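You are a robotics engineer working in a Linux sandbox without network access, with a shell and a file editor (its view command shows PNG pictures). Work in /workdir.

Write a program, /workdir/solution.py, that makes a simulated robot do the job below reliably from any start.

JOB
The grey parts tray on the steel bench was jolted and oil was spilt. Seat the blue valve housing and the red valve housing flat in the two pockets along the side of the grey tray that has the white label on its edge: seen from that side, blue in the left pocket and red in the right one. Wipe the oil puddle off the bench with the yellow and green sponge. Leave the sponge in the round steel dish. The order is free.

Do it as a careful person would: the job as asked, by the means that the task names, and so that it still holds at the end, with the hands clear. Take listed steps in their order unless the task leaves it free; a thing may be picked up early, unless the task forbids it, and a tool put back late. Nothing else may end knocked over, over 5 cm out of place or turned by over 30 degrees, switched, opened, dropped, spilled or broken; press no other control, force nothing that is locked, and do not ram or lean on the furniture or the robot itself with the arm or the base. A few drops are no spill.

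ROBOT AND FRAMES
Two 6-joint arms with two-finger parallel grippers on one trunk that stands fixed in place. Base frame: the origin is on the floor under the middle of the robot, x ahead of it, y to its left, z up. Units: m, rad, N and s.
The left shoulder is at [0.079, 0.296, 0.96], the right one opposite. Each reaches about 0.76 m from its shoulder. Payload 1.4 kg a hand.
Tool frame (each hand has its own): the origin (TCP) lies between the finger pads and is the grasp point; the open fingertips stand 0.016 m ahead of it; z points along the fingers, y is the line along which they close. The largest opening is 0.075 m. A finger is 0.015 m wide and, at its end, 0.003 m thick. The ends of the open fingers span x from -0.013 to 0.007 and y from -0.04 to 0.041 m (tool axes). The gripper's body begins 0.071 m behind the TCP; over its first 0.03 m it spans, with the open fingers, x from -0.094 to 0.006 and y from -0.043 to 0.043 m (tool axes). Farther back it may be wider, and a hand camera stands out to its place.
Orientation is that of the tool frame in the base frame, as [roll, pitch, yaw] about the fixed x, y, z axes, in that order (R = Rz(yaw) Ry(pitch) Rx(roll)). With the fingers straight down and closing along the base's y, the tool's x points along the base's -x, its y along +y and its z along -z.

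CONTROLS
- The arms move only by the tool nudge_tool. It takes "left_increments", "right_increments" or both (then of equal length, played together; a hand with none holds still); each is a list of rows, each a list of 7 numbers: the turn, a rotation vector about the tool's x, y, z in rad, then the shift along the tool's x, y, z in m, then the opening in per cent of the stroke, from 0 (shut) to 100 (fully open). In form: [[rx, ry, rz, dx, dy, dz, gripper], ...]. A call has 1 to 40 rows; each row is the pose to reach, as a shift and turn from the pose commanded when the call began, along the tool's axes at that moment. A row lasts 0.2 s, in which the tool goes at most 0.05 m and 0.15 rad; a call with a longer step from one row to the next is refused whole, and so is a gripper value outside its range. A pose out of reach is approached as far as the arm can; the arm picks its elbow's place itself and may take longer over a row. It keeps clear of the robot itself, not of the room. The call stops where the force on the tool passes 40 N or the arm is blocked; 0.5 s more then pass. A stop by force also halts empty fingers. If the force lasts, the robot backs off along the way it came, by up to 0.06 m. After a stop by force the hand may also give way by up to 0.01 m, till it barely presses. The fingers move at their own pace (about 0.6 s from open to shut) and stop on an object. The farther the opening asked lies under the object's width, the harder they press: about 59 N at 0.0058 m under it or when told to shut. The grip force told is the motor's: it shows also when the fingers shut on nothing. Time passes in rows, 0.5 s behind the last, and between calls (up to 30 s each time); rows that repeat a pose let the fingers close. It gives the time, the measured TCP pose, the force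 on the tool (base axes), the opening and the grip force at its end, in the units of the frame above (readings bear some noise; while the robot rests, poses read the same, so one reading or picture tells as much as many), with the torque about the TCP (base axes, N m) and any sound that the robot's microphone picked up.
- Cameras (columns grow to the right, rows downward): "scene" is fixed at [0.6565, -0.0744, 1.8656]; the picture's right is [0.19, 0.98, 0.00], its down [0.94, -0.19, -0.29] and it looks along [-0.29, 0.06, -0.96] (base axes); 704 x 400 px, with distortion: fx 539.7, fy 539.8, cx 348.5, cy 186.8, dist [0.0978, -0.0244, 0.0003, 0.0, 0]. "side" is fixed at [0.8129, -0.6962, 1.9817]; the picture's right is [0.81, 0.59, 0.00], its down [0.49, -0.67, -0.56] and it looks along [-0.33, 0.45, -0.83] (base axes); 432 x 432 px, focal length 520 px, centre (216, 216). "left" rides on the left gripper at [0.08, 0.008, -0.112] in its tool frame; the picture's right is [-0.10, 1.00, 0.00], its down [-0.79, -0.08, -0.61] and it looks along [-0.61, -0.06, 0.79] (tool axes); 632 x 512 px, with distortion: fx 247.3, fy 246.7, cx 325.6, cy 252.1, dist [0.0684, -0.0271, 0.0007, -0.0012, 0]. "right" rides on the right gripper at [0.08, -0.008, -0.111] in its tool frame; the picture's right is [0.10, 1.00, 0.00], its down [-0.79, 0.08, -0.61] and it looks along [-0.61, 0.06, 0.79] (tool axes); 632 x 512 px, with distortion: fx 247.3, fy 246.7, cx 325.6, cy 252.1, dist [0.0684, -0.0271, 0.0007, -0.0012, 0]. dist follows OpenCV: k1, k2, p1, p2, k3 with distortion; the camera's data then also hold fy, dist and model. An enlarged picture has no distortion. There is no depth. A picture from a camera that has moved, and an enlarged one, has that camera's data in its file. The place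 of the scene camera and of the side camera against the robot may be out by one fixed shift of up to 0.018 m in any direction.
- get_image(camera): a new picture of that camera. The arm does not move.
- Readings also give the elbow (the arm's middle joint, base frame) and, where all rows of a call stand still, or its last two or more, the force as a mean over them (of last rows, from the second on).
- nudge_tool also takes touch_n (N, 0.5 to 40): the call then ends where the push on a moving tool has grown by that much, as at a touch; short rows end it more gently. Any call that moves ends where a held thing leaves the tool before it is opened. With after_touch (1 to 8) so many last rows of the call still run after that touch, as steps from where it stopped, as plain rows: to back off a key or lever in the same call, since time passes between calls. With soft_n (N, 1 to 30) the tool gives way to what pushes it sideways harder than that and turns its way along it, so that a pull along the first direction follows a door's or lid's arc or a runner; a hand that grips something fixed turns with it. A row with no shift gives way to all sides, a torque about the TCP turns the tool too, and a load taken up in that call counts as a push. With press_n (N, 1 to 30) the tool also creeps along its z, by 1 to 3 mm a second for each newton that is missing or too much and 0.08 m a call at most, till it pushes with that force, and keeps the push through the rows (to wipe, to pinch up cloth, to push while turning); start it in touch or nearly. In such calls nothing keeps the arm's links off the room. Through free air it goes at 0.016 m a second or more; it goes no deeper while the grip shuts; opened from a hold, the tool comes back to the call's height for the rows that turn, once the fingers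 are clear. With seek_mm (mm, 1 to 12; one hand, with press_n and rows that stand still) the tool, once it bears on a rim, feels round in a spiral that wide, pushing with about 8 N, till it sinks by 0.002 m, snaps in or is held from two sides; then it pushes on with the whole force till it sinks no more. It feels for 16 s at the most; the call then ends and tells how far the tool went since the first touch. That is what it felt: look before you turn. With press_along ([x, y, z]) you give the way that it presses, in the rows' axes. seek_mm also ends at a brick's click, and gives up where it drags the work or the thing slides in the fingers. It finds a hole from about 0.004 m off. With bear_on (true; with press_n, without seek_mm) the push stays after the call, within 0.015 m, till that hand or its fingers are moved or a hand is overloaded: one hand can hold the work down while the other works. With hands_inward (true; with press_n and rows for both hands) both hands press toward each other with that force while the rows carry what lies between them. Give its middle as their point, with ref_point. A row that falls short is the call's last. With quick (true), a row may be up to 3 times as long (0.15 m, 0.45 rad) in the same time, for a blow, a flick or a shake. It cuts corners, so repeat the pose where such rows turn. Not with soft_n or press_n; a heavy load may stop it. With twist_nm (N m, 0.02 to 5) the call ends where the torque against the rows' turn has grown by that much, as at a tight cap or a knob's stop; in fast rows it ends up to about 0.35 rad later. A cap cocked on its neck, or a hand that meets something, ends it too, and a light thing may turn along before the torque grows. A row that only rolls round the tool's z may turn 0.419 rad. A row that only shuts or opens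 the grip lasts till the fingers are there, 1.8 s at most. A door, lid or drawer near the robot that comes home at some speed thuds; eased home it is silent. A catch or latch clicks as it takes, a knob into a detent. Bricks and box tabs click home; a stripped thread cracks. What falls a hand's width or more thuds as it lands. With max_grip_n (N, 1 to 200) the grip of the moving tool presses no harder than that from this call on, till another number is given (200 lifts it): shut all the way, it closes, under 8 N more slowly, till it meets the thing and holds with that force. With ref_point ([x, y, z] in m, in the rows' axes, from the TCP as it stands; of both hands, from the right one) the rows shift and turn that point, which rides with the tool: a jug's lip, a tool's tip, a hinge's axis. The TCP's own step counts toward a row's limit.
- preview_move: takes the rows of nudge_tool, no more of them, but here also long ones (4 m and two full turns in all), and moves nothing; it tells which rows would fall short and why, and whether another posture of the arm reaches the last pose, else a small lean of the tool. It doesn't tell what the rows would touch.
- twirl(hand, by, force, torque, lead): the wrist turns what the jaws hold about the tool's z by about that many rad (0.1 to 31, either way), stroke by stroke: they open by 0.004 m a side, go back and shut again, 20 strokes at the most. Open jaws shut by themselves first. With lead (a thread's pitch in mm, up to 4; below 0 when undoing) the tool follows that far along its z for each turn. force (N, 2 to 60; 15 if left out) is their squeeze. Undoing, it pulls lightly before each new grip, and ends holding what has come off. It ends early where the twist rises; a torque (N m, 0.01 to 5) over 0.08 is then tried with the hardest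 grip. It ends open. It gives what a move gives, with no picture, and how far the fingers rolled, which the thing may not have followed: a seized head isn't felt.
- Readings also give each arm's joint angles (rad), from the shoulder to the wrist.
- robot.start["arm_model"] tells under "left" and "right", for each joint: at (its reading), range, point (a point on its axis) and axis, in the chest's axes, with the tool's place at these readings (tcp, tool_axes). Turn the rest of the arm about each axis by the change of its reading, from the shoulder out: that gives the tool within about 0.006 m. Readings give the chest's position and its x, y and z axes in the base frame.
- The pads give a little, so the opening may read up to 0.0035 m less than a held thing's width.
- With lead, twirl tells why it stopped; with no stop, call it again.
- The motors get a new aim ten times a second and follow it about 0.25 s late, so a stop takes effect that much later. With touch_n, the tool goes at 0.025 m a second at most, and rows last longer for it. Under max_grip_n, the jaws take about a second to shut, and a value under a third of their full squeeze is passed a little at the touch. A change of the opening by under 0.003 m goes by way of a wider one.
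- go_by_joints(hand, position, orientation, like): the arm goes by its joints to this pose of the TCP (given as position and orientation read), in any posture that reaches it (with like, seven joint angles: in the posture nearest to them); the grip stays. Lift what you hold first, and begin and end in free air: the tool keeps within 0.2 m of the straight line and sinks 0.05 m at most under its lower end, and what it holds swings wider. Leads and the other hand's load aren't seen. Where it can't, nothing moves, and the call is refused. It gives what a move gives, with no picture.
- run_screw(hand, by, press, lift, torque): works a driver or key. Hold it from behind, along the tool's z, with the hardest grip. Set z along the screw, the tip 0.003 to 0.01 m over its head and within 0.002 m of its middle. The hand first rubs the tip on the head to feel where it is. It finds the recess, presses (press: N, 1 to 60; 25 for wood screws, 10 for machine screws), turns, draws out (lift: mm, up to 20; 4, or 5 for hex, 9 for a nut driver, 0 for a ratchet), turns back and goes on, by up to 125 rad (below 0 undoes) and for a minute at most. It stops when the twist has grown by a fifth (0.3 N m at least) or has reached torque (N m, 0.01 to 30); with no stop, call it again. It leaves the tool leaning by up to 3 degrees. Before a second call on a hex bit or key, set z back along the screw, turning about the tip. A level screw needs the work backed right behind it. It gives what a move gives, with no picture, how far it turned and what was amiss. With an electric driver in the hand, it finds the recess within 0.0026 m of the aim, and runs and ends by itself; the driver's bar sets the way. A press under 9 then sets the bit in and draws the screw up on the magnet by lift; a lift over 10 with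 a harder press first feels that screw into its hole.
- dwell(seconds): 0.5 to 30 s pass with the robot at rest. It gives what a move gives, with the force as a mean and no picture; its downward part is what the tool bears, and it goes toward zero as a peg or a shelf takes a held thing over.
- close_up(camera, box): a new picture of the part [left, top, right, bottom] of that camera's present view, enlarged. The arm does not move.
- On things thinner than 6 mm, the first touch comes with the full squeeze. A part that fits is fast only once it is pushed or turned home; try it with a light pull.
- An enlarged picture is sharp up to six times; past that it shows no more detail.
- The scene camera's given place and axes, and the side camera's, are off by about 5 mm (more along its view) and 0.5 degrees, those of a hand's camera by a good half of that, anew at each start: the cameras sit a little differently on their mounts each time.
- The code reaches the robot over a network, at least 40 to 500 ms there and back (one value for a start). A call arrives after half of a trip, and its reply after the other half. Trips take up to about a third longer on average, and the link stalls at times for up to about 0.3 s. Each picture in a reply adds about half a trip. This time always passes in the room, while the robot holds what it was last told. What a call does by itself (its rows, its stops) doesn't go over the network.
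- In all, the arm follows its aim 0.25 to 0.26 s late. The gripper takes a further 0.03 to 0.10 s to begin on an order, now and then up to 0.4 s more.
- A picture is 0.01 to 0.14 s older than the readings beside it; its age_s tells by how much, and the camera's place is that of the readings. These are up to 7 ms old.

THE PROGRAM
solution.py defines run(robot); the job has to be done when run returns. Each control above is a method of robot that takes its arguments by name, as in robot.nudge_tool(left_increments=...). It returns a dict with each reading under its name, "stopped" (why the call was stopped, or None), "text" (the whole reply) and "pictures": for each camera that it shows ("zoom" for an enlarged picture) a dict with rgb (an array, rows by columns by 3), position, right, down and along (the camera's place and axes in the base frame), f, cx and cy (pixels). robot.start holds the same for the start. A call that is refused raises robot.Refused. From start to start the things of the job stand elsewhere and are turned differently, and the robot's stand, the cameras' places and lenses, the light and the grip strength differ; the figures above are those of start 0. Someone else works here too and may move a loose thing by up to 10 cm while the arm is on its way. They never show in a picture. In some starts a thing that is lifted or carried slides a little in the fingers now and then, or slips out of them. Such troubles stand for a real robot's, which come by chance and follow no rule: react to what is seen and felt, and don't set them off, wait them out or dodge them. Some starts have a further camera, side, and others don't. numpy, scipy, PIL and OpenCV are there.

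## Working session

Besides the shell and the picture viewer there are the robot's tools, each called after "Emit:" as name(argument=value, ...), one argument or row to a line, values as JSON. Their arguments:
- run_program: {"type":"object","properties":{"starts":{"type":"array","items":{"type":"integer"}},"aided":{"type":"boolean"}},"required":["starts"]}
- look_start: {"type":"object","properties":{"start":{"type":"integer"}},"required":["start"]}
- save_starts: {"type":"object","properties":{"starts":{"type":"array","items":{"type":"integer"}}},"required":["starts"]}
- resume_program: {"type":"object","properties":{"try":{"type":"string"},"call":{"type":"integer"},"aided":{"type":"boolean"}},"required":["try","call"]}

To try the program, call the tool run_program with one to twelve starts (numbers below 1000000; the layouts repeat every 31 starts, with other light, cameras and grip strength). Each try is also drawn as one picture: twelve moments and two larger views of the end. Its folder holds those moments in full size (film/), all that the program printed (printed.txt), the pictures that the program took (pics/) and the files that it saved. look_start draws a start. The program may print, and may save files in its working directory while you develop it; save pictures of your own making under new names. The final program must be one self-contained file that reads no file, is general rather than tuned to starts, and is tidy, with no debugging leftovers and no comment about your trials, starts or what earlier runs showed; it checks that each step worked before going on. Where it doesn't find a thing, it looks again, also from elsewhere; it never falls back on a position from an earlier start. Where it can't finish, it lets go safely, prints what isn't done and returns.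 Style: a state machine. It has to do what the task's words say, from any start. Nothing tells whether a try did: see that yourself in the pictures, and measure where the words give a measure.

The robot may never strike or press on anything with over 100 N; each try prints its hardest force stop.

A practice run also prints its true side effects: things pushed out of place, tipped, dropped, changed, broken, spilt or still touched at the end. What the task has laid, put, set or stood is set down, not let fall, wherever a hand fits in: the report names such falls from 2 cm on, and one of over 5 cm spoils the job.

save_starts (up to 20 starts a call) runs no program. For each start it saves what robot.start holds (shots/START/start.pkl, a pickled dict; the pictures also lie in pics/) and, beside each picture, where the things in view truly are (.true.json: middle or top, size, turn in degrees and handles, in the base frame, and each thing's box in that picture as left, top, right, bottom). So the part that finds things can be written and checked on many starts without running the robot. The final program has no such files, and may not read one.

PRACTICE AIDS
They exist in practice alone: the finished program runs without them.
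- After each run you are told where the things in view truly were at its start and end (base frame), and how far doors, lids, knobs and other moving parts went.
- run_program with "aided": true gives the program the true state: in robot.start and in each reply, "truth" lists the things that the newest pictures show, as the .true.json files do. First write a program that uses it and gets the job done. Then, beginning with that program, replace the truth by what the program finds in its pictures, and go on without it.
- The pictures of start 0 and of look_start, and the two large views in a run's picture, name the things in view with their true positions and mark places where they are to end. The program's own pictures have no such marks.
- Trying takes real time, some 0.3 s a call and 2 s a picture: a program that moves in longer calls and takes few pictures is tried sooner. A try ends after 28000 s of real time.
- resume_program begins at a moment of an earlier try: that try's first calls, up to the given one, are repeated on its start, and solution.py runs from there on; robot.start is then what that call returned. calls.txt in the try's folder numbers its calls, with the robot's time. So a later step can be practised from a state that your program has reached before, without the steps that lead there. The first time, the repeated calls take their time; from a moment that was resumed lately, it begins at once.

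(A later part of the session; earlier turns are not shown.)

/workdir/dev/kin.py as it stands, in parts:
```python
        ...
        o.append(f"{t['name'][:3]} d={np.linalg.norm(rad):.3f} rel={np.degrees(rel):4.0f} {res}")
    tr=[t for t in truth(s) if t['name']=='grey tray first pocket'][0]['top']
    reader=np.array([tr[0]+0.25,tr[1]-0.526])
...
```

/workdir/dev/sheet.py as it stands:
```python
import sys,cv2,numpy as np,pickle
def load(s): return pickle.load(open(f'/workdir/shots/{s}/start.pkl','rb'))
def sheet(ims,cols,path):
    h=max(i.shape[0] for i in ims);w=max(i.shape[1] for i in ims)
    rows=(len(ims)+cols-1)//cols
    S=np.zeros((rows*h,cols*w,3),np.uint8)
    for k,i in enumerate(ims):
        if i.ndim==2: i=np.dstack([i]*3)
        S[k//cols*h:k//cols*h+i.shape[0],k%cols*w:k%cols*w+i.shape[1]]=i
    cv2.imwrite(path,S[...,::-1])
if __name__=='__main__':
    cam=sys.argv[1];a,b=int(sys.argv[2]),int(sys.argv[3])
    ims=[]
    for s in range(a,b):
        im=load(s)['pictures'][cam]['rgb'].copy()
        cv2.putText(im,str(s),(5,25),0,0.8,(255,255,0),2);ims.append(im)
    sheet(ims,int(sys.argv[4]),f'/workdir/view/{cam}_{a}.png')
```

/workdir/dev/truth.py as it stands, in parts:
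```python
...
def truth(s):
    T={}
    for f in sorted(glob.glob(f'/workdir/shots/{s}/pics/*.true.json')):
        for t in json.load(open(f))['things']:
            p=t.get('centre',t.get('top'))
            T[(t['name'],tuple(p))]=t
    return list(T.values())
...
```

View /workdir/view/a.png

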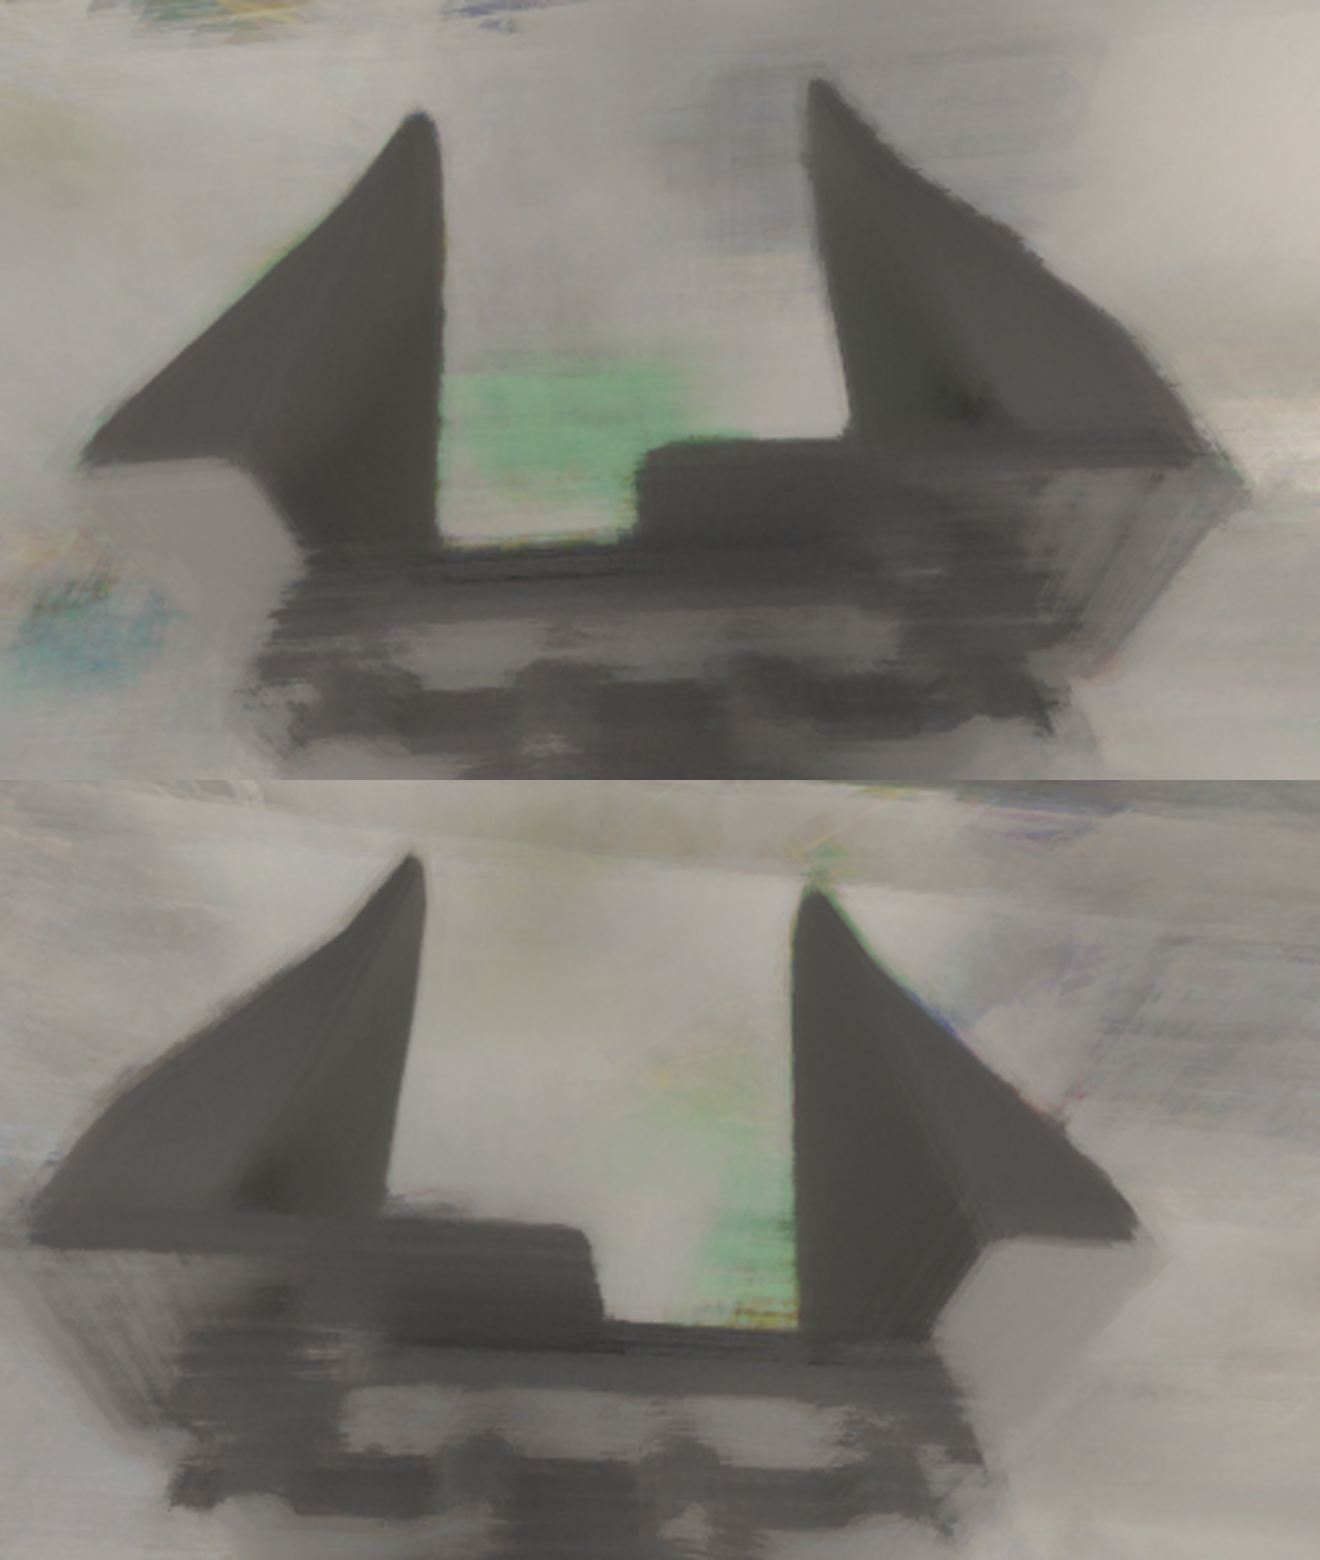

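```bash
cd /workdir; cat > dev/fing2.py <<'E'
import sys; sys.path.insert(0,'/workdir/dev')
from base import *; from sheet import *
def mount(h):
    P=[];Rs=[]
    for s in range(40):
        d=load(s);p=d['pictures'][h];R=Rot.from_euler('xyz',d[h+'_orientation']).as_matrix()
        P.append(R.T@(p['position']-d[h+'_position'])); Rs.append(R.T@np.c_[p['right'],p['down'],p['along']])
    P=np.array(P); print(h,np.median(P,0),P.std(0),np.abs(P-np.median(P,0)).max(1).round(4))
    return np.median(P,0),Rot.from_matrix(Rs).mean().as_matrix(),p
def ray(uv,C,p):
    K=np.array([[p['f'],0,p['cx']],[0,p['fy'],p['cy']],[0,0,1]])
    x=cv2.undistortPoints(np.array([[uv]],float),K,p['dist'])[0,0]; return C@np.r_[x,1]
for h,oy,sets in(('left',0,{-1:[(422,112),(438,130),(442,200),(441,400),(438,540),(240,460),(305,550)],1:[(816,78),(808,95),(808,170),(830,300),(850,425)]}),('right',780,{-1:[(415,853),(425,880),(424,930),(405,1060),(385,1200)],1:[(812,886),(797,910),(792,970),(795,1150),(798,1320),(985,1238),(935,1330)]})):
    c,C,p=mount(h)
    for sg,pts in sets.items():
        for u,v in pts:
            r=ray(((u+.5)/3-.5+120,(v-oy+.5)/3-.5+190),C,p); t=(sg*0.0375-c[1])/r[1]; print(h,sg,(u,v),((c+t*r)*1000).round(1))
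    outer={'left':[(410,114),(370,165),(310,232),(200,335),(82,462),(826,80),(860,120),(910,172),(1020,240),(1120,320),(1205,455),(1245,487)],'right':[(408,855),(380,885),(340,935),(220,1015),(125,1090),(30,1225),(820,888),(860,940),(930,1010),(1060,1130),(1140,1232)]}[h]
    for u,v in outer:
        r=ray(((u+.5)/3-.5+120,(v-oy+.5)/3-.5+190),C,p)
        print(h,'outer',(u,v),[((c+(x-c[0])/r[0]*r)*1000).round(1).tolist() for x in(0.002,0.007)])
E
python3 dev/fing2.py
```

```text
left [ 0.0802  0.0078 -0.1114] [0.0003 0.0003 0.0002] [0.0005 0.0002 0.0004 0.0004 0.0003 0.0004 0.0004 0.0002 0.0004 0.0002 0.0005 0.0007 0.0003 0.0004 0.0006 0.0007 0.0004 0.0004 0.0003 0.0003 0.0004 0.0005 0.0002 0.0003 0.0004 0.0005 0.0002 0.0003
 0.0003 0.0003 0.0004 0.0003 0.0002 0.0003 0.0003 0.0005 0.0002 0.0001 0.0005 0.0003]
left -1 (422, 112) [  7.3 -37.5  12. ]
left -1 (438, 130) [ -0.7 -37.5  17.8]
left -1 (442, 200) [-11.6 -37.5   8.1]
left -1 (441, 400) [-35.8 -37.5 -23.1]
left -1 (438, 540) [-49.8 -37.5 -42.7]
left -1 (240, 460) [ 14.6 -37.5 -67. ]
left -1 (305, 550) [ -4.5 -37.5 -66.8]
left 1 (816, 78) [ 8.9 37.5  9.6]
left 1 (808, 95) [ 2.1 37.5 14.8]
left 1 (808, 170) [-12.9  37.5  10.4]
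left 1 (830, 300) [-25.8  37.5 -13.4]
left 1 (850, 425) [-37.7  37.5 -32.2]
left outer (410, 114) [[2.0, -43.2, 20.6], [7.0, -39.9, 12.1]]
left outer (370, 165) [[2.0, -46.9, 3.0], [7.0, -43.4, -4.3]]
left outer (310, 232) [[2.0, -52.1, -15.6], [7.0, -48.3, -21.7]]
left outer (200, 335) [[2.0, -60.9, -37.3], [7.0, -56.5, -42.0]]
left outer (82, 462) [[2.0, -66.5, -57.1], [7.0, -61.7, -60.6]]
left outer (826, 80) [[2.0, 42.1, 20.1], [7.0, 39.9, 11.7]]
left outer (860, 120) [[2.0, 44.9, 4.8], [7.0, 42.5, -2.6]]
left outer (910, 172) [[2.0, 48.8, -11.8], [7.0, 46.2, -18.2]]
left outer (1020, 240) [[2.0, 58.7, -29.7], [7.0, 55.5, -34.9]]
left outer (1120, 320) [[2.0, 64.2, -45.4], [7.0, 60.6, -49.6]]
left outer (1205, 455) [[2.0, 63.0, -64.3], [7.0, 59.5, -67.3]]
left outer (1245, 487) [[2.0, 64.6, -68.0], [7.0, 61.0, -70.8]]
right [ 0.0799 -0.0078 -0.1109] [0.0004 0.0003 0.0005] [0.0003 0.0002 0.0026 0.0001 0.0003 0.0004 0.0003 0.0001 0.0004 0.0003 0.0005 0.0004 0.0005 0.0008 0.0007 0.0003 0.0002 0.0002 0.0003 0.0003 0.0006 0.0005 0.0003 0.0003 0.0002 0.0003 0.0003 0.0003
 0.0004 0.0006 0.0003 0.0004 0.0001 0.0005 0.0003 0.0004 0.0002 0.0002 0.0004 0.0004]
right -1 (415, 853) [ 11.1 -37.5   7.2]
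right -1 (425, 880) [  1.9 -37.5  13.1]
right -1 (424, 930) [ -7.2 -37.5   9.3]
right -1 (405, 1060) [-22.  -37.5 -11.8]
right -1 (385, 1200) [-37.  -37.5 -31.4]
right 1 (812, 886) [ 7.3 37.5 14.1]
right 1 (797, 910) [-1.2 37.5 18.5]
right 1 (792, 970) [-11.2  37.5  11. ]
right 1 (795, 1150) [-32.2  37.5 -18.7]
right 1 (798, 1320) [-49.6  37.5 -42.5]
right 1 (985, 1238) [ 12.9  37.5 -65.6]
right 1 (935, 1330) [ -3.5  37.5 -67. ]
right outer (408, 855) [[2.0, -42.6, 21.9], [7.0, -40.4, 13.4]]
right outer (380, 885) [[2.0, -45.2, 9.9], [7.0, -42.8, 2.2]]
right outer (340, 935) [[2.0, -47.6, -6.8], [7.0, -45.1, -13.5]]
right outer (220, 1015) [[2.0, -58.2, -28.4], [7.0, -54.9, -33.7]]
right outer (125, 1090) [[2.0, -63.5, -43.5], [7.0, -59.9, -47.8]]
right outer (30, 1225) [[2.0, -63.3, -62.8], [7.0, -59.7, -65.9]]
right outer (820, 888) [[2.0, 42.4, 22.8], [7.0, 39.2, 14.2]]
right outer (860, 940) [[2.0, 46.1, 4.5], [7.0, 42.7, -2.9]]
right outer (930, 1010) [[2.0, 53.0, -14.9], [7.0, 49.1, -21.1]]
right outer (1060, 1130) [[2.0, 63.2, -39.8], [7.0, 58.7, -44.3]]
right outer (1140, 1232) [[2.0, 65.5, -55.7], [7.0, 60.8, -59.2]]
```

```bash
cd /workdir; mkdir -p src; cat > src/a_vision.py <<'E'
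"""Seat two valve housings in the grey tray, wipe up the oil and leave the sponge in the dish.

The fixed camera maps the bench. Each grasp and each set-down is then steered by the
camera of the hand that does it, by fitting the outline of the thing to the picture.
Poses are 4 x 4 matrices in the frame of that map; lengths are in m, angles in rad.
"""
from dataclasses import dataclass, field
from itertools import product
from typing import Callable

import cv2
import numpy as np
from scipy.spatial import cKDTree

BENCH = 0.8
UP = np.array([0.0, 0.0, 1.0])
FINGERS_DOWN = np.diag([-1.0, 1.0, -1.0])
FULL_OPENING = 0.075
WORK_AREA = np.array([[0.24, -0.62], [0.76, 0.56]])


# ---------------------------------------------------------------- geometry

def rotation(vector):
    return cv2.Rodrigues(np.asarray(vector, float))[0]


def rotation_vector(matrix):
    return Rotation.from_matrix(matrix).as_rotvec()


def frame(position=(0, 0, 0), axes=np.eye(3)):
    pose = np.eye(4)
    pose[:3, :3], pose[:3, 3] = axes, position
    return pose


def level(x, y, z, yaw):
    return frame((x, y, z), rotation(yaw * UP))


def apply(pose, points):
    return np.asarray(points) @ pose[:3, :3].T + pose[:3, 3]


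def shifted(pose, shift):
    return frame(shift) @ pose


def perturbed(pose, change, pivot):
    """The pose turned by change[:3] about the pivot and shifted by change[3:]."""
    axes = rotation(change[:3])
    return frame(pivot - axes @ pivot + change[3:], axes) @ pose


def yaw_of(pose):
    return np.arctan2(pose[1, 0], pose[0, 0])


def tilt_of(pose):
    return np.arccos(np.clip(pose[2, 2], -1, 1))


def wrapped(angle, period=2 * np.pi):
    return (angle + period / 2) % period - period / 2


def distance(a, b):
    return np.linalg.norm(a[:3, 3] - b[:3, 3])


def lattice(*axes):
    return np.array(list(product(*axes)), float)


def outline(length, width, radius, centre=(0, 0, 0), spacing=0.003):
    """Evenly spaced points on a level rounded rectangle, and their outward normals."""
    angles = (np.arange(64) + 0.5) * np.pi / 32
    rays = np.c_[np.cos(angles), np.sin(angles)]
    loop = np.sign(rays) * [length / 2 - radius, width / 2 - radius] + radius * rays
    loop = np.r_[loop, loop[:1]]
    sides = np.diff(loop, axis=0)
    lengths = np.linalg.norm(sides, axis=1)
    run = np.r_[0, np.cumsum(lengths)]
    count = max(8, int(run[-1] / spacing))
    places = (np.arange(count) + 0.5) * run[-1] / count
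    side = np.searchsorted(run, places) - 1
    along = sides[side] / lengths[side, None]
    points = loop[side] + along * (places - run[side])[:, None]
    return np.c_[points, np.zeros(count)] + centre, np.c_[along[:, 1], -along[:, 0], np.zeros(count)]


# ---------------------------------------------------------------- what the things look like

def ramp(value, low, high):
    return np.clip((value - low) / (high - low), 0, 1)


def red(r, g, b):
    return ramp((r - np.maximum(g, b)) / (r + 15), 0.15, 0.35) * ramp((b - g) / (r + 15), -0.25, -0.15)


def blue(r, g, b):
    return ramp((b - r) / (b + 15), 0.08, 0.2) * ramp((b - g) / (b + 15), -0.03, 0.03)


def green(r, g, b):
    return ramp((g - np.maximum(r, b)) / (g + 15), 0.08, 0.2)


def teal(r, g, b):
    return ramp((np.minimum(g, b) - r) / (g + 15), 0.2, 0.35) * ramp(abs(b - g) / (g + 15), 0.3, 0.2)


def grey(r, g, b):
    top = np.maximum(np.maximum(r, g), b)
    return ramp((top - np.minimum(np.minimum(r, g), b)) / (top + 15), 0.3, 0.15)


def edge_ring(length, width, radius, centre, wall, face, spacing=0.003):
    """Edge rows [point, tangent, two normals]: an edge shows when a normal faces the camera.

    wall is 1 where the wall along the edge looks outward and -1 inward; face is 1 where the
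    level face along it looks up and -1 down; with 0 that side does not count.
    """
    points, normals = outline(length, width, radius, centre, spacing)
    return np.stack([points, np.cross(UP, normals), wall * normals, face * UP + 0 * normals], axis=1)


def box_edges(size, radius, spacing=0.003):
    return [edge_ring(*size[:2], radius, (0, 0, z), 1, face, spacing) for z, face in ((size[2], 1), (0, -1))]


@dataclass(eq=False)
class Shape:
    """A thing as the cameras see it, in a frame at the middle of its underside."""
    name: str
    size: tuple
    edges: np.ndarray
    tint: Callable
    yaws: np.ndarray
    stands_out: bool = True
    inside: np.ndarray = field(init=False)
    outside: np.ndarray = field(init=False)

    def __post_init__(self):
        length, width, height = self.size
        self.inside = lattice(np.linspace(-0.33, 0.33, 5) * length, np.linspace(-0.33, 0.33, 4) * width, [height])
        self.outside = outline(length + 0.03, width + 0.03, 0.015, (0, 0, height), 0.015)[0]

    def corners(self, margin=0.0):
        length, width, height = self.size
        return lattice([-length / 2 - margin, length / 2 + margin], [-width / 2 - margin, width / 2 + margin], [0, height])

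    def visible_edges(self, pose, eye):
        edges = self.edges @ pose[:3, :3].T
        points = edges[:, 0] + pose[:3, 3]
        sight = eye - points
        sight /= np.linalg.norm(sight, axis=1)[:, None]
        shown = np.einsum('nkc,nc->nk', edges[:, 2:], sight).max(axis=1) > 0.15
        return points[shown], edges[shown, 1]


def make_housing(name, tint):
    size = (0.060, 0.028, 0.022)
    port = edge_ring(0.012, 0.012, 0.006, (0.013, 0.002, size[2]), 0, 1, 0.002)
    edges = np.concatenate([*box_edges(size, 0.0035, 0.002), port])
    return Shape(name, size, edges, tint, np.radians(np.arange(0, 360, 10)))


def make_tray():
    """Its label is on the -x side; seen from there, +y is on the left."""
    size = (0.144, 0.190, 0.016)
    rings = box_edges(size, 0.003, 0.005)
    for x, y in product((-0.036, 0.036), (-0.047, 0.047)):
        rings.append(edge_ring(0.034, 0.066, 0.005, (x, y, size[2]), 0, 1))
        rings.append(edge_ring(0.034, 0.066, 0.005, (x, y, POCKET_FLOOR), -1, 0))
    return Shape('grey tray', size, np.concatenate(rings), grey, np.radians(np.arange(-90, 90, 3)), False)


def make_sponge():
    size = (0.091, 0.061, 0.032)
    return Shape('sponge', size, np.concatenate(box_edges(size, 0.008)), green, np.radians(np.arange(0, 180, 7.5)))


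def make_dish():
    rim = edge_ring(0.148, 0.148, 0.074, (0, 0, 0.042), 0, 1)
    floor = edge_ring(0.118, 0.118, 0.059, (0, 0, DISH_FLOOR), -1, 0, 0.006)
    return Shape('steel dish', (0.148, 0.148, 0.042), np.r_[rim, floor], grey, np.zeros(1), False)


POCKET_FLOOR = 0.008
DISH_FLOOR = 0.014
BLUE = make_housing('blue housing', blue)
RED = make_housing('red housing', red)
TRAY = make_tray()
SPONGE = make_sponge()
DISH = make_dish()


# ---------------------------------------------------------------- pictures

class Picture:
    """A camera's picture with its place; `hidden` marks the pixels that are not to be used."""

    def __init__(self, data):
        self.pose = frame(data['position'], Rotation.from_matrix(np.c_[data['right'], data['down'], data['along']]).as_matrix())
        self.focal = np.array([data['f'], data.get('fy', data['f'])])
        self.centre = np.array([data['cx'], data['cy']])
        self.dist = np.asarray(data.get('dist', np.zeros(5)), float)
        rgb = data['rgb'].astype(np.float32)
        self.hidden = np.zeros(rgb.shape[:2], np.uint8)
        some = rgb[::4, ::4].reshape(-1, 3)
        plain = some[(some.min(axis=1) > 0.55 * some.max(axis=1)) & (some.min(axis=1) > 50) & (some.max(axis=1) < 250)]
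        cast = np.median(plain / plain.mean(axis=1)[:, None], axis=0) if len(plain) else 1.0
        clipped = ramp(rgb.min(axis=2, keepdims=True), 235, 250)
        self.rgb = cv2.GaussianBlur((rgb / (cast + clipped * (1 - cast))).astype(np.float32), (0, 0), 0.7)

    @property
    def eye(self):
        return self.pose[:3, 3]

    def pixels(self, points):
        local = (np.asarray(points) - self.eye) @ self.pose[:3, :3]
        ray = np.clip(local[..., :2] / np.maximum(local[..., 2:], 1e-3), -1.8, 1.8)
        k1, k2, p1, p2, k3 = self.dist
        x, y = ray[..., 0], ray[..., 1]
        r2 = np.minimum(x * x + y * y, 3.0)
        gain = 1 + r2 * (k1 + r2 * (k2 + r2 * k3))
        bent = np.stack([x * gain + 2 * p1 * x * y + p2 * (r2 + 2 * x * x),
                         y * gain + 2 * p2 * x * y + p1 * (r2 + 2 * y * y)], axis=-1)
        return bent * self.focal + self.centre

    def sample(self, pixels):
        """The colours at a 2-D array of pixels, and whether each is in plain view."""
        pixels = pixels.astype(np.float32)
        colours = cv2.remap(self.rgb, pixels, None, cv2.INTER_LINEAR, borderMode=cv2.BORDER_REPLICATE)
        hidden = cv2.remap(self.hidden, pixels, None, cv2.INTER_NEAREST, borderValue=1)
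        return colours, hidden == 0

    def share(self, tint, points):
        """How much of the visible points has the tint."""
        colours, seen = self.sample(self.pixels(points)[None])
        return float(tint(*colours[seen].T).mean()) if seen.any() else 0.0

    def hide(self, points, margin=2):
        hull = cv2.convexHull(np.round(self.pixels(points)).astype(np.int32))
        cv2.fillConvexPoly(self.hidden, hull, 1)
        cv2.polylines(self.hidden, [hull], True, 1, 2 * margin + 1)

    def top_view(self, low, high, height, step):
        """The plane at this height seen from straight above: colours, visibility and places."""
        xs, ys = np.meshgrid(np.arange(low[0], high[0], step), np.arange(low[1], high[1], step), indexing='ij')
        places = np.stack([xs, ys, np.full_like(xs, height)], axis=-1)
        return *self.sample(self.pixels(places)), places

    def onto_plane(self, points, height):
        rays = points - self.eye
        return self.eye + rays * (height - self.eye[2]) / np.minimum(rays[..., 2:], -1e-3)


# ---------------------------------------------------------------- fitting shapes to pictures

@dataclass
class Fit:
    pose: np.ndarray
    support: float
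    colour: float
    seen: float

    @property
    def score(self):
        return self.support + 0.5 * self.colour


def edge_maps(view, seen, directions=8):
    """For each direction of an edge's normal, how strong an edge lies near each cell."""
    shade = cv2.GaussianBlur(np.log(view + 25), (0, 0), 0.8)
    along_x, along_y = np.gradient(shade, axis=(0, 1))
    usable = cv2.erode(seen.astype(np.uint8), np.ones((5, 5))) > 0
    maps = []
    for angle in np.arange(directions) * np.pi / directions:
        across = np.linalg.norm(along_x * np.cos(angle) + along_y * np.sin(angle), axis=2)
        aslant = np.linalg.norm(along_y * np.cos(angle) - along_x * np.sin(angle), axis=2)
        strength = np.maximum(across - aslant, 0)
        maps.append(cv2.GaussianBlur(np.where(usable, strength / (strength + 0.05), 0.2).astype(np.float32), (0, 0), 1.0))
    return maps


def search(picture, shape, guesses, low, high, step, keep):
    """Slide each guessed pose over the area from low to high; return the best few matches."""
    height = apply(guesses[0], shape.corners())[:, 2].max()
    pad = int((0.8 * max(shape.size) + 0.03) / step)
    view, seen, places = picture.top_view(low - pad * step, high + pad * step, height, step)
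    maps = edge_maps(view, seen)
    tint = np.where(seen, shape.tint(*view.transpose(2, 0, 1)), 0.3).astype(np.float32)
    rows, columns = seen.shape[0] - 2 * pad, seen.shape[1] - 2 * pad

    def mean_over(layers, points, middle):
        cells = np.clip(np.round((points - middle)[:, :2] / step).astype(int) + pad, 0, 2 * pad)
        total = np.zeros((rows, columns), np.float32)
        for layer, (i, j) in zip(layers, cells):
            total += layer[i:i + rows, j:j + columns]
        return total / len(cells)

    matches = []
    for guess in guesses:
        points, tangents = shape.visible_edges(guess, picture.eye)
        on_top = np.flatnonzero(apply(np.linalg.inv(guess), points)[:, 2] > shape.size[2] - 0.002)
        on_top = on_top[::1 + len(on_top) // 150]
        if not len(on_top):
            continue
        points, tangents = points[on_top], tangents[on_top]
        middle = picture.onto_plane(apply(guess, shape.size[2] * UP), height)
        normals = np.round(np.arctan2(tangents[:, 0], -tangents[:, 1]) * len(maps) / np.pi).astype(int) % len(maps)
        score = mean_over([maps[k] for k in normals], picture.onto_plane(points, height), middle)
        for spots, weight in ((shape.inside, 0.5), (shape.outside, -0.4 * shape.stands_out)):
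            if weight:
                score += weight * mean_over([tint] * len(spots), picture.onto_plane(apply(guess, spots), height), middle)
        i, j = np.unravel_index(score.argmax(), score.shape)
        depth = (picture.eye[2] - apply(guess, shape.size[2] * UP)[2]) / (picture.eye[2] - height)
        matches.append((score[i, j], shifted(guess, (places[i + pad, j + pad] - middle) * depth)))
    matches.sort(key=lambda match: -match[0])
    return [pose for _, pose in matches[:keep]]


def nearest_edges(picture, points, tangents, span):
    """Look across each edge point for an edge in the picture, about span pixels each way.

    Returns the pixels, their normals, how far along the normal the edge lies, its strength
    (0 to 1) and whether the point is in plain view.
    """
    pixels = picture.pixels(points)
    along = picture.pixels(points + 1e-4 * tangents) - pixels
    along /= np.linalg.norm(along, axis=1)[:, None] + 1e-12
    normals = along[:, ::-1] * [1, -1]
    offsets = np.arange(-np.ceil(2 * span) - 2, np.ceil(2 * span) + 2.1, 0.5)
    line = pixels[:, None] + offsets[None, :, None] * normals[:, None]
    strips = [picture.sample(line + k * along[:, None]) for k in (-1.5, 0, 1.5)]
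    profile, seen = sum(strip[0] for strip in strips) / 3, strips[1][1]
    slope = np.linalg.norm(profile[:, 2:] - profile[:, :-2], axis=2)
    before, here, after = slope[:, :-2], slope[:, 1:-1], slope[:, 2:]
    contrast = here / (np.linalg.norm(profile[:, 2:-2], axis=2) + 40)
    strength = contrast ** 2 / (contrast ** 2 + 0.02 ** 2) * ((here >= before) & (here > after) & seen[:, :-4] & seen[:, 4:])
    places = offsets[2:-2] + 0.25 * np.clip((after - before) / (2 * here - before - after + 1e-6), -1, 1)
    best = (strength * contrast ** 0.3 * np.exp(-0.5 * (places / span) ** 2)).argmax(axis=1)
    each, middle = np.arange(len(points)), len(offsets) // 2
    return pixels, normals, places[each, best], strength[each, best], seen[:, middle - 3:middle + 4].all(axis=1)


def refine(picture, shape, start, prior, spread, pivot, slack=0.003):
    """Pull the shape's edges onto those of the picture, from a start up to slack metres off.

    spread holds the standard deviations of the turn (about the pivot) and shift from the prior.
    """
    step = start @ np.linalg.inv(prior)
    change = np.r_[rotation_vector(step[:3, :3]), apply(step, pivot) - pivot]
    scale = picture.focal[0] / np.linalg.norm(start[:3, 3] - picture.eye)
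    finest = max(1.0, 0.0005 * scale)
    for span in np.r_[np.geomspace(max(slack * scale, 1.5), finest, 7), finest, finest]:
        pose = perturbed(prior, change, pivot)
        points, tangents = shape.visible_edges(pose, picture.eye)
        if len(points) < 10:
            return Fit(pose, 0, 0, 0)
        pixels, normals, gaps, strength, seen = nearest_edges(picture, points, tangents, span)
        local = apply(np.linalg.inv(pose), points)
        slopes = np.stack([((picture.pixels(apply(perturbed(prior, change + 1e-5 * unit, pivot), local)) - pixels) * normals).sum(axis=1)
                           for unit in np.eye(6)], axis=1) / 1e-5
        update = np.zeros(6)
        for _ in range(3):
            weights = seen * strength / (1 + ((gaps - slopes @ update) / (0.6 * span)) ** 2) ** 2 / span ** 2
            update = np.linalg.solve(slopes.T @ (weights[:, None] * slopes) + np.diag(spread ** -2.0),
                                     slopes.T @ (weights * gaps) - change / spread ** 2)
        change = change + update
    pose = perturbed(prior, change, pivot)
    support = (seen * strength * np.exp(-0.5 * (gaps / finest) ** 2)).sum() / max(seen.sum(), 20)
    colour = picture.share(shape.tint, apply(pose, shape.inside))
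    if shape.stands_out:
        colour -= picture.share(shape.tint, apply(pose, shape.outside))
    return Fit(pose, support, colour, seen.mean())
E
sed -i 's/^from scipy.spatial import cKDTree/from scipy.spatial import cKDTree\nfrom scipy.spatial.transform import Rotation/' src/a_vision.py
cat > dev/t_scene.py <<'E'
import sys,time; sys.path[:0]=['/workdir/dev','/workdir/src']
from a_vision import *
from sheet import load,sheet; from truth import truth
np.set_printoptions(precision=3,suppress=True,linewidth=200)
def tr(s):
    T=truth(s); H=sorted([t for t in T if t['name']=='valve housing' and t['centre'][2]<0.815],key=lambda t:t['centre'][0])
    pk=[t for t in T if 'first pocket' in t['name']][0]['top']
    return {BLUE:H[0]['centre'],RED:H[1]['centre'],SPONGE:[t for t in T if t['name']=='sponge'][0]['centre'],DISH:[t for t in T if t['name']=='screw dish'][0]['top'],TRAY:[pk[0]+.036,pk[1]-.047,.808]}
if __name__=='__main__':
  cam=sys.argv[3]
  for s in range(int(sys.argv[1]),int(sys.argv[2])):
    p=Picture(load(s)['pictures'][cam]); o=[]; t0=time.time()
    for sh,c in tr(s).items():
        G=[level(0.5,0,BENCH,y) for y in sh.yaws]
        C=search(p,sh,G,*WORK_AREA,0.002,3)
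        F=[refine(p,sh,c_,c_,np.array([.003,.003,.1,.01,.01,.01]),c_[:3,3]) for c_ in C]
        f=max(F,key=lambda f:f.score); e=(f.pose[:3,3]-[*c[:2],BENCH])*1000
        o.append(f"{sh.name[:4]} {e.round(0).astype(int)} s{f.support:.2f} c{f.colour:.2f}{' !!!' if np.linalg.norm(e[:2])>32 else ''}")
    print(s,' | '.join(o),round(time.time()-t0,1),flush=True)
E
python3 dev/t_scene.py 0 40 scene
```

```text
0 blue [-25 -10  -3] s0.88 c0.92 | red  [-22 -11  -1] s0.91 c0.93 | spon [-20 -13  12] s0.66 c1.00 | stee [-18 -13  12] s0.79 c1.00 | grey [-22 -12   8] s0.87 c1.00 3.5
1 blue [-11  10  -4] s0.93 c0.94 | red  [-9  9  0] s0.89 c0.90 | spon [-6 10 22] s0.82 c1.00 | stee [-7  9  4] s0.81 c1.00 | grey [-9  9  6] s0.88 c0.98 3.1
2 blue [11 14  1] s0.91 c0.95 | red  [12 13  4] s0.95 c0.91 | spon [13 12  9] s0.57 c1.00 | stee [12 10  4] s0.77 c1.00 | grey [12 12 13] s0.82 c1.00 3.6
3 blue [ 4 14 -5] s0.95 c0.88 | red  [ 6 11 10] s0.94 c0.91 | spon [ 7 13  6] s0.68 c1.00 | stee [10 11 14] s0.80 c1.00 | grey [ 5 11 13] s0.79 c1.00 3.0
4 blue [-15 -14  -4] s0.82 c0.97 | red  [-15 -13   4] s0.97 c0.95 | spon [-18  -8   6] s0.76 c1.00 | stee [-20 -12  -6] s0.82 c1.00 | grey [-15 -14  -5] s0.86 c0.98 3.0
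5 blue [10 -3 -2] s0.88 c0.95 | red  [10 -4 -1] s0.83 c0.95 | spon [12 -6  7] s0.62 c1.00 | stee [ 9 -3  3] s0.84 c1.00 | grey [11 -3 -1] s0.86 c1.00 3.0
6 blue [  1 -16  -1] s0.79 c0.86 | red  [  2 -15  -1] s0.88 c0.93 | spon [ -1 -21   0] s0.63 c1.00 | stee [  2 -16   8] s0.86 c1.00 | grey [  1 -15  -1] s0.83 c1.00 3.2
7 blue [-8  3 -4] s0.89 c0.95 | red  [-6  1  6] s0.96 c0.93 | spon [-5  5 18] s0.79 c1.00 | stee [-9  2  3] s0.82 c1.00 | grey [-6  3  1] s0.85 c1.00 3.7
8 blue [ 4  1 -5] s0.85 c0.80 | red  [ 6 -1 -4] s0.98 c0.93 | spon [7 3 8] s0.64 c1.00 | stee [-2  1 -1] s0.84 c0.99 | grey [ 9 -1 10] s0.90 c0.97 4.0
9 blue [-1 -1 -3] s0.93 c0.95 | red  [ 1  0 -1] s0.88 c0.93 | spon [0 0 8] s0.70 c1.00 | stee [3 0 3] s0.79 c1.00 | grey [-1  1 -1] s0.84 c1.00 3.5
10 blue [16  8  2] s0.96 c0.95 | red  [16  8 -2] s0.98 c0.92 | spon [16  9 15] s0.88 c1.00 | stee [16  7  1] s0.75 c1.00 | grey [15  9  4] s0.78 c1.00 4.7
11 blue [-22  13  -3] s0.89 c0.93 | red  [-21  13   0] s0.95 c0.95 | spon [-18   7  17] s0.78 c1.00 | stee [-14   9  10] s0.84 c1.00 | grey [-21   9  12] s0.89 c1.00 4.7
12 blue [ 1 10 -7] s0.80 c0.92 | red  [ 3  9 -1] s0.79 c0.93 | spon [2 4 0] s0.57 c1.00 | stee [6 7 7] s0.85 c1.00 | grey [2 7 4] s0.87 c1.00 4.7
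13 blue [ 3 17 -2] s0.81 c0.91 | red  [ 5 16  0] s0.93 c0.92 | spon [ 2 10 17] s0.80 c1.00 | stee [ 5 11 11] s0.94 c1.00 | grey [ 3 12 11] s0.88 c1.00 4.0
14 blue [11 -2 -4] s0.91 c0.91 | red  [14 -3 -2] s0.93 c0.96 | spon [14 -8 21] s0.83 c1.00 | stee [12 -6 10] s0.76 c1.00 | grey [17 -6 12] s0.86 c1.00 3.4
15 blue [0 8 3] s0.90 c0.95 | red  [ 2 10 -1] s0.85 c0.94 | spon [ 2  7 13] s0.67 c1.00 | stee [ 2  6 14] s0.85 c1.00 | grey [ 2  6 12] s0.88 c1.00 3.3
16 blue [ 2  6 -2] s0.83 c0.95 | red  [2 4 3] s0.89 c0.93 | spon [ 2  4 11] s0.66 c1.00 | stee [ 1  1 12] s0.84 c1.00 | grey [ 1  3 14] s0.84 c1.00 3.2
17 blue [10 -5  0] s0.97 c0.95 | red  [ 9 -5  2] s0.97 c0.93 | spon [ 9 -4 22] s0.94 c1.00 | stee [11 -8 -6] s0.80 c1.00 | grey [ 9 -5  5] s0.84 c1.00 3.5
18 blue [ 322 -709   -1] s0.65 c0.72 !!! | red  [-8  6  0] s0.98 c0.93 | spon [-6  5  8] s0.81 c1.00 | stee [0 4 1] s0.83 c1.00 | grey [-10   5   4] s0.91 c1.00 3.1
19 blue [ -3 -23   8] s0.94 c0.95 | red  [ -3 -22   1] s0.97 c0.90 | spon [ -4 -22   9] s0.58 c1.00 | stee [ -3 -22  12] s0.75 c1.00 | grey [ -4 -21   0] s0.84 c1.00 3.6
20 blue [-3 -4  4] s0.88 c0.95 | red  [-4 -3  2] s0.94 c0.92 | spon [-2 -2  7] s0.70 c1.00 | stee [-1 -3  4] s0.80 c1.00 | grey [-5 -3  5] s0.78 c1.00 2.9
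21 blue [14 15 -1] s0.80 c0.86 | red  [16 15 -3] s0.83 c0.95 | spon [17 12  8] s0.65 c1.00 | stee [16  8 18] s0.85 c1.00 | grey [16  9 15] s0.82 c1.00 3.4
22 blue [11 -4  1] s0.85 c0.95 | red  [13 -2 -4] s0.89 c0.94 | spon [12 -7 15] s0.71 c1.00 | stee [11 -4  4] s0.87 c0.98 | grey [12 -3 -1] s0.86 c1.00 3.4
23 blue [-9  0  1] s0.78 c0.94 | red  [-10   0  -2] s0.94 c0.95 | spon [-9  4 13] s0.73 c1.00 | stee [-12   1  11] s0.83 c1.00 | grey [-7  1 10] s0.89 c1.00 3.5
24 blue [-19   4   2] s0.83 c0.95 | red  [-18   5  -1] s0.84 c0.93 | spon [-19   1   5] s0.50 c1.00 | stee [-19  -1  19] s0.86 c1.00 | grey [-18  -1  16] s0.84 c1.00 3.6
25 blue [-15  21   0] s0.80 c0.94 | red  [-13  23   0] s0.93 c0.94 | spon [-13  20   4] s0.54 c1.00 | stee [-11  20   3] s0.87 c1.00 | grey [-13  20  12] s0.88 c1.00 3.2
26 blue [-4  2  0] s0.94 c1.00 | red  [-5  3 -1] s0.97 c0.95 | spon [-6  4 14] s0.87 c1.00 | stee [-3  0 -1] s0.84 c1.00 | grey [-6  3  2] s0.85 c1.00 3.2
27 blue [-22  -4  -3] s0.91 c0.94 | red  [-19  -5   7] s0.92 c0.94 | spon [-14  -5   0] s0.55 c1.00 | stee [-18  -5  14] s0.80 c1.00 | grey [-19  -7  17] s0.86 c0.98 3.8
28 blue [ 6 12 -6] s0.79 c0.93 | red  [8 9 7] s0.84 c0.94 | spon [ 6  9 15] s0.77 c1.00 | stee [ 6 12  4] s0.81 c1.00 | grey [ 8 10  3] s0.88 c1.00 3.7
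29 blue [-4  4 -1] s0.91 c0.88 | red  [-3  2  5] s0.90 c0.94 | spon [-3  3 14] s0.75 c1.00 | stee [-4  4 11] s0.81 c1.00 | grey [-3  2  9] s0.84 c1.00 2.8
30 blue [ 1  5 -4] s0.92 c0.95 | red  [ 2  5 -1] s0.94 c0.95 | spon [6 1 4] s0.60 c1.00 | stee [6 3 8] s0.81 c0.99 | grey [2 4 5] s0.89 c1.00 3.4
31 blue [-11  21   0] s0.85 c1.00 | red  [-10  21  -1] s0.83 c0.98 | spon [-11  16  10] s0.72 c1.00 | stee [-9 18 -2] s0.98 c1.00 | grey [-11  16  11] s0.82 c1.00 3.3
32 blue [-2  3 -2] s0.95 c0.93 | red  [-2 -1  5] s0.88 c0.91 | spon [-3 -1  9] s0.55 c1.00 | stee [-5  0  8] s0.75 c1.00 | grey [-1  0  9] s0.82 c1.00 3.3
33 blue [ 3  2 -6] s0.92 c0.95 | red  [ 4  2 -5] s0.94 c0.94 | spon [ 6 -1 15] s0.83 c1.00 | stee [ 3  4 -2] s0.83 c1.00 | grey [  2   4 -12] s0.89 c1.00 3.2
34 blue [-8  8 -2] s0.88 c0.95 | red  [-9  5  4] s0.94 c0.94 | spon [-8  9  1] s0.72 c0.60 | stee [-9  9 -3] s0.88 c1.00 | grey [-8  8 -4] s0.86 c1.00 3.0
35 blue [  1 -11   8] s0.89 c0.94 | red  [ 1 -8 -3] s0.80 c0.92 | spon [-2 -9 10] s0.66 c1.00 | stee [ 1 -7  5] s0.80 c1.00 | grey [ 1 -7 -7] s0.84 c1.00 2.9
36 blue [ 0 10 -1] s0.94 c0.90 | red  [ 1 10 -5] s0.97 c0.90 | spon [-1 11  5] s0.55 c1.00 | stee [ 0  4 -8] s0.78 c1.00 | grey [ 0 10  5] s0.82 c1.00 2.5
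37 blue [-1  7  1] s0.73 c0.80 | red  [-3  7  0] s0.95 c0.93 | spon [-2  7  8] s0.70 c1.00 | stee [-5  8  0] s0.78 c1.00 | grey [-2  9 -3] s0.85 c1.00 2.3
38 blue [ -5 -12   2] s0.91 c0.95 | red  [ -4 -14   3] s0.96 c0.93 | spon [ -1 -10   4] s0.58 c1.00 | stee [ -8 -14  13] s0.79 c1.00 | grey [ -3 -13   9] s0.80 c1.00 2.4
39 blue [-11   8  -1] s0.90 c0.93 | red  [-10   7  -4] s0.98 c0.92 | spon [-11   7   5] s0.61 c1.00 | stee [-11   7   2] s0.83 c1.00 | grey [-9  6  7] s0.85 c0.98 2.5
```

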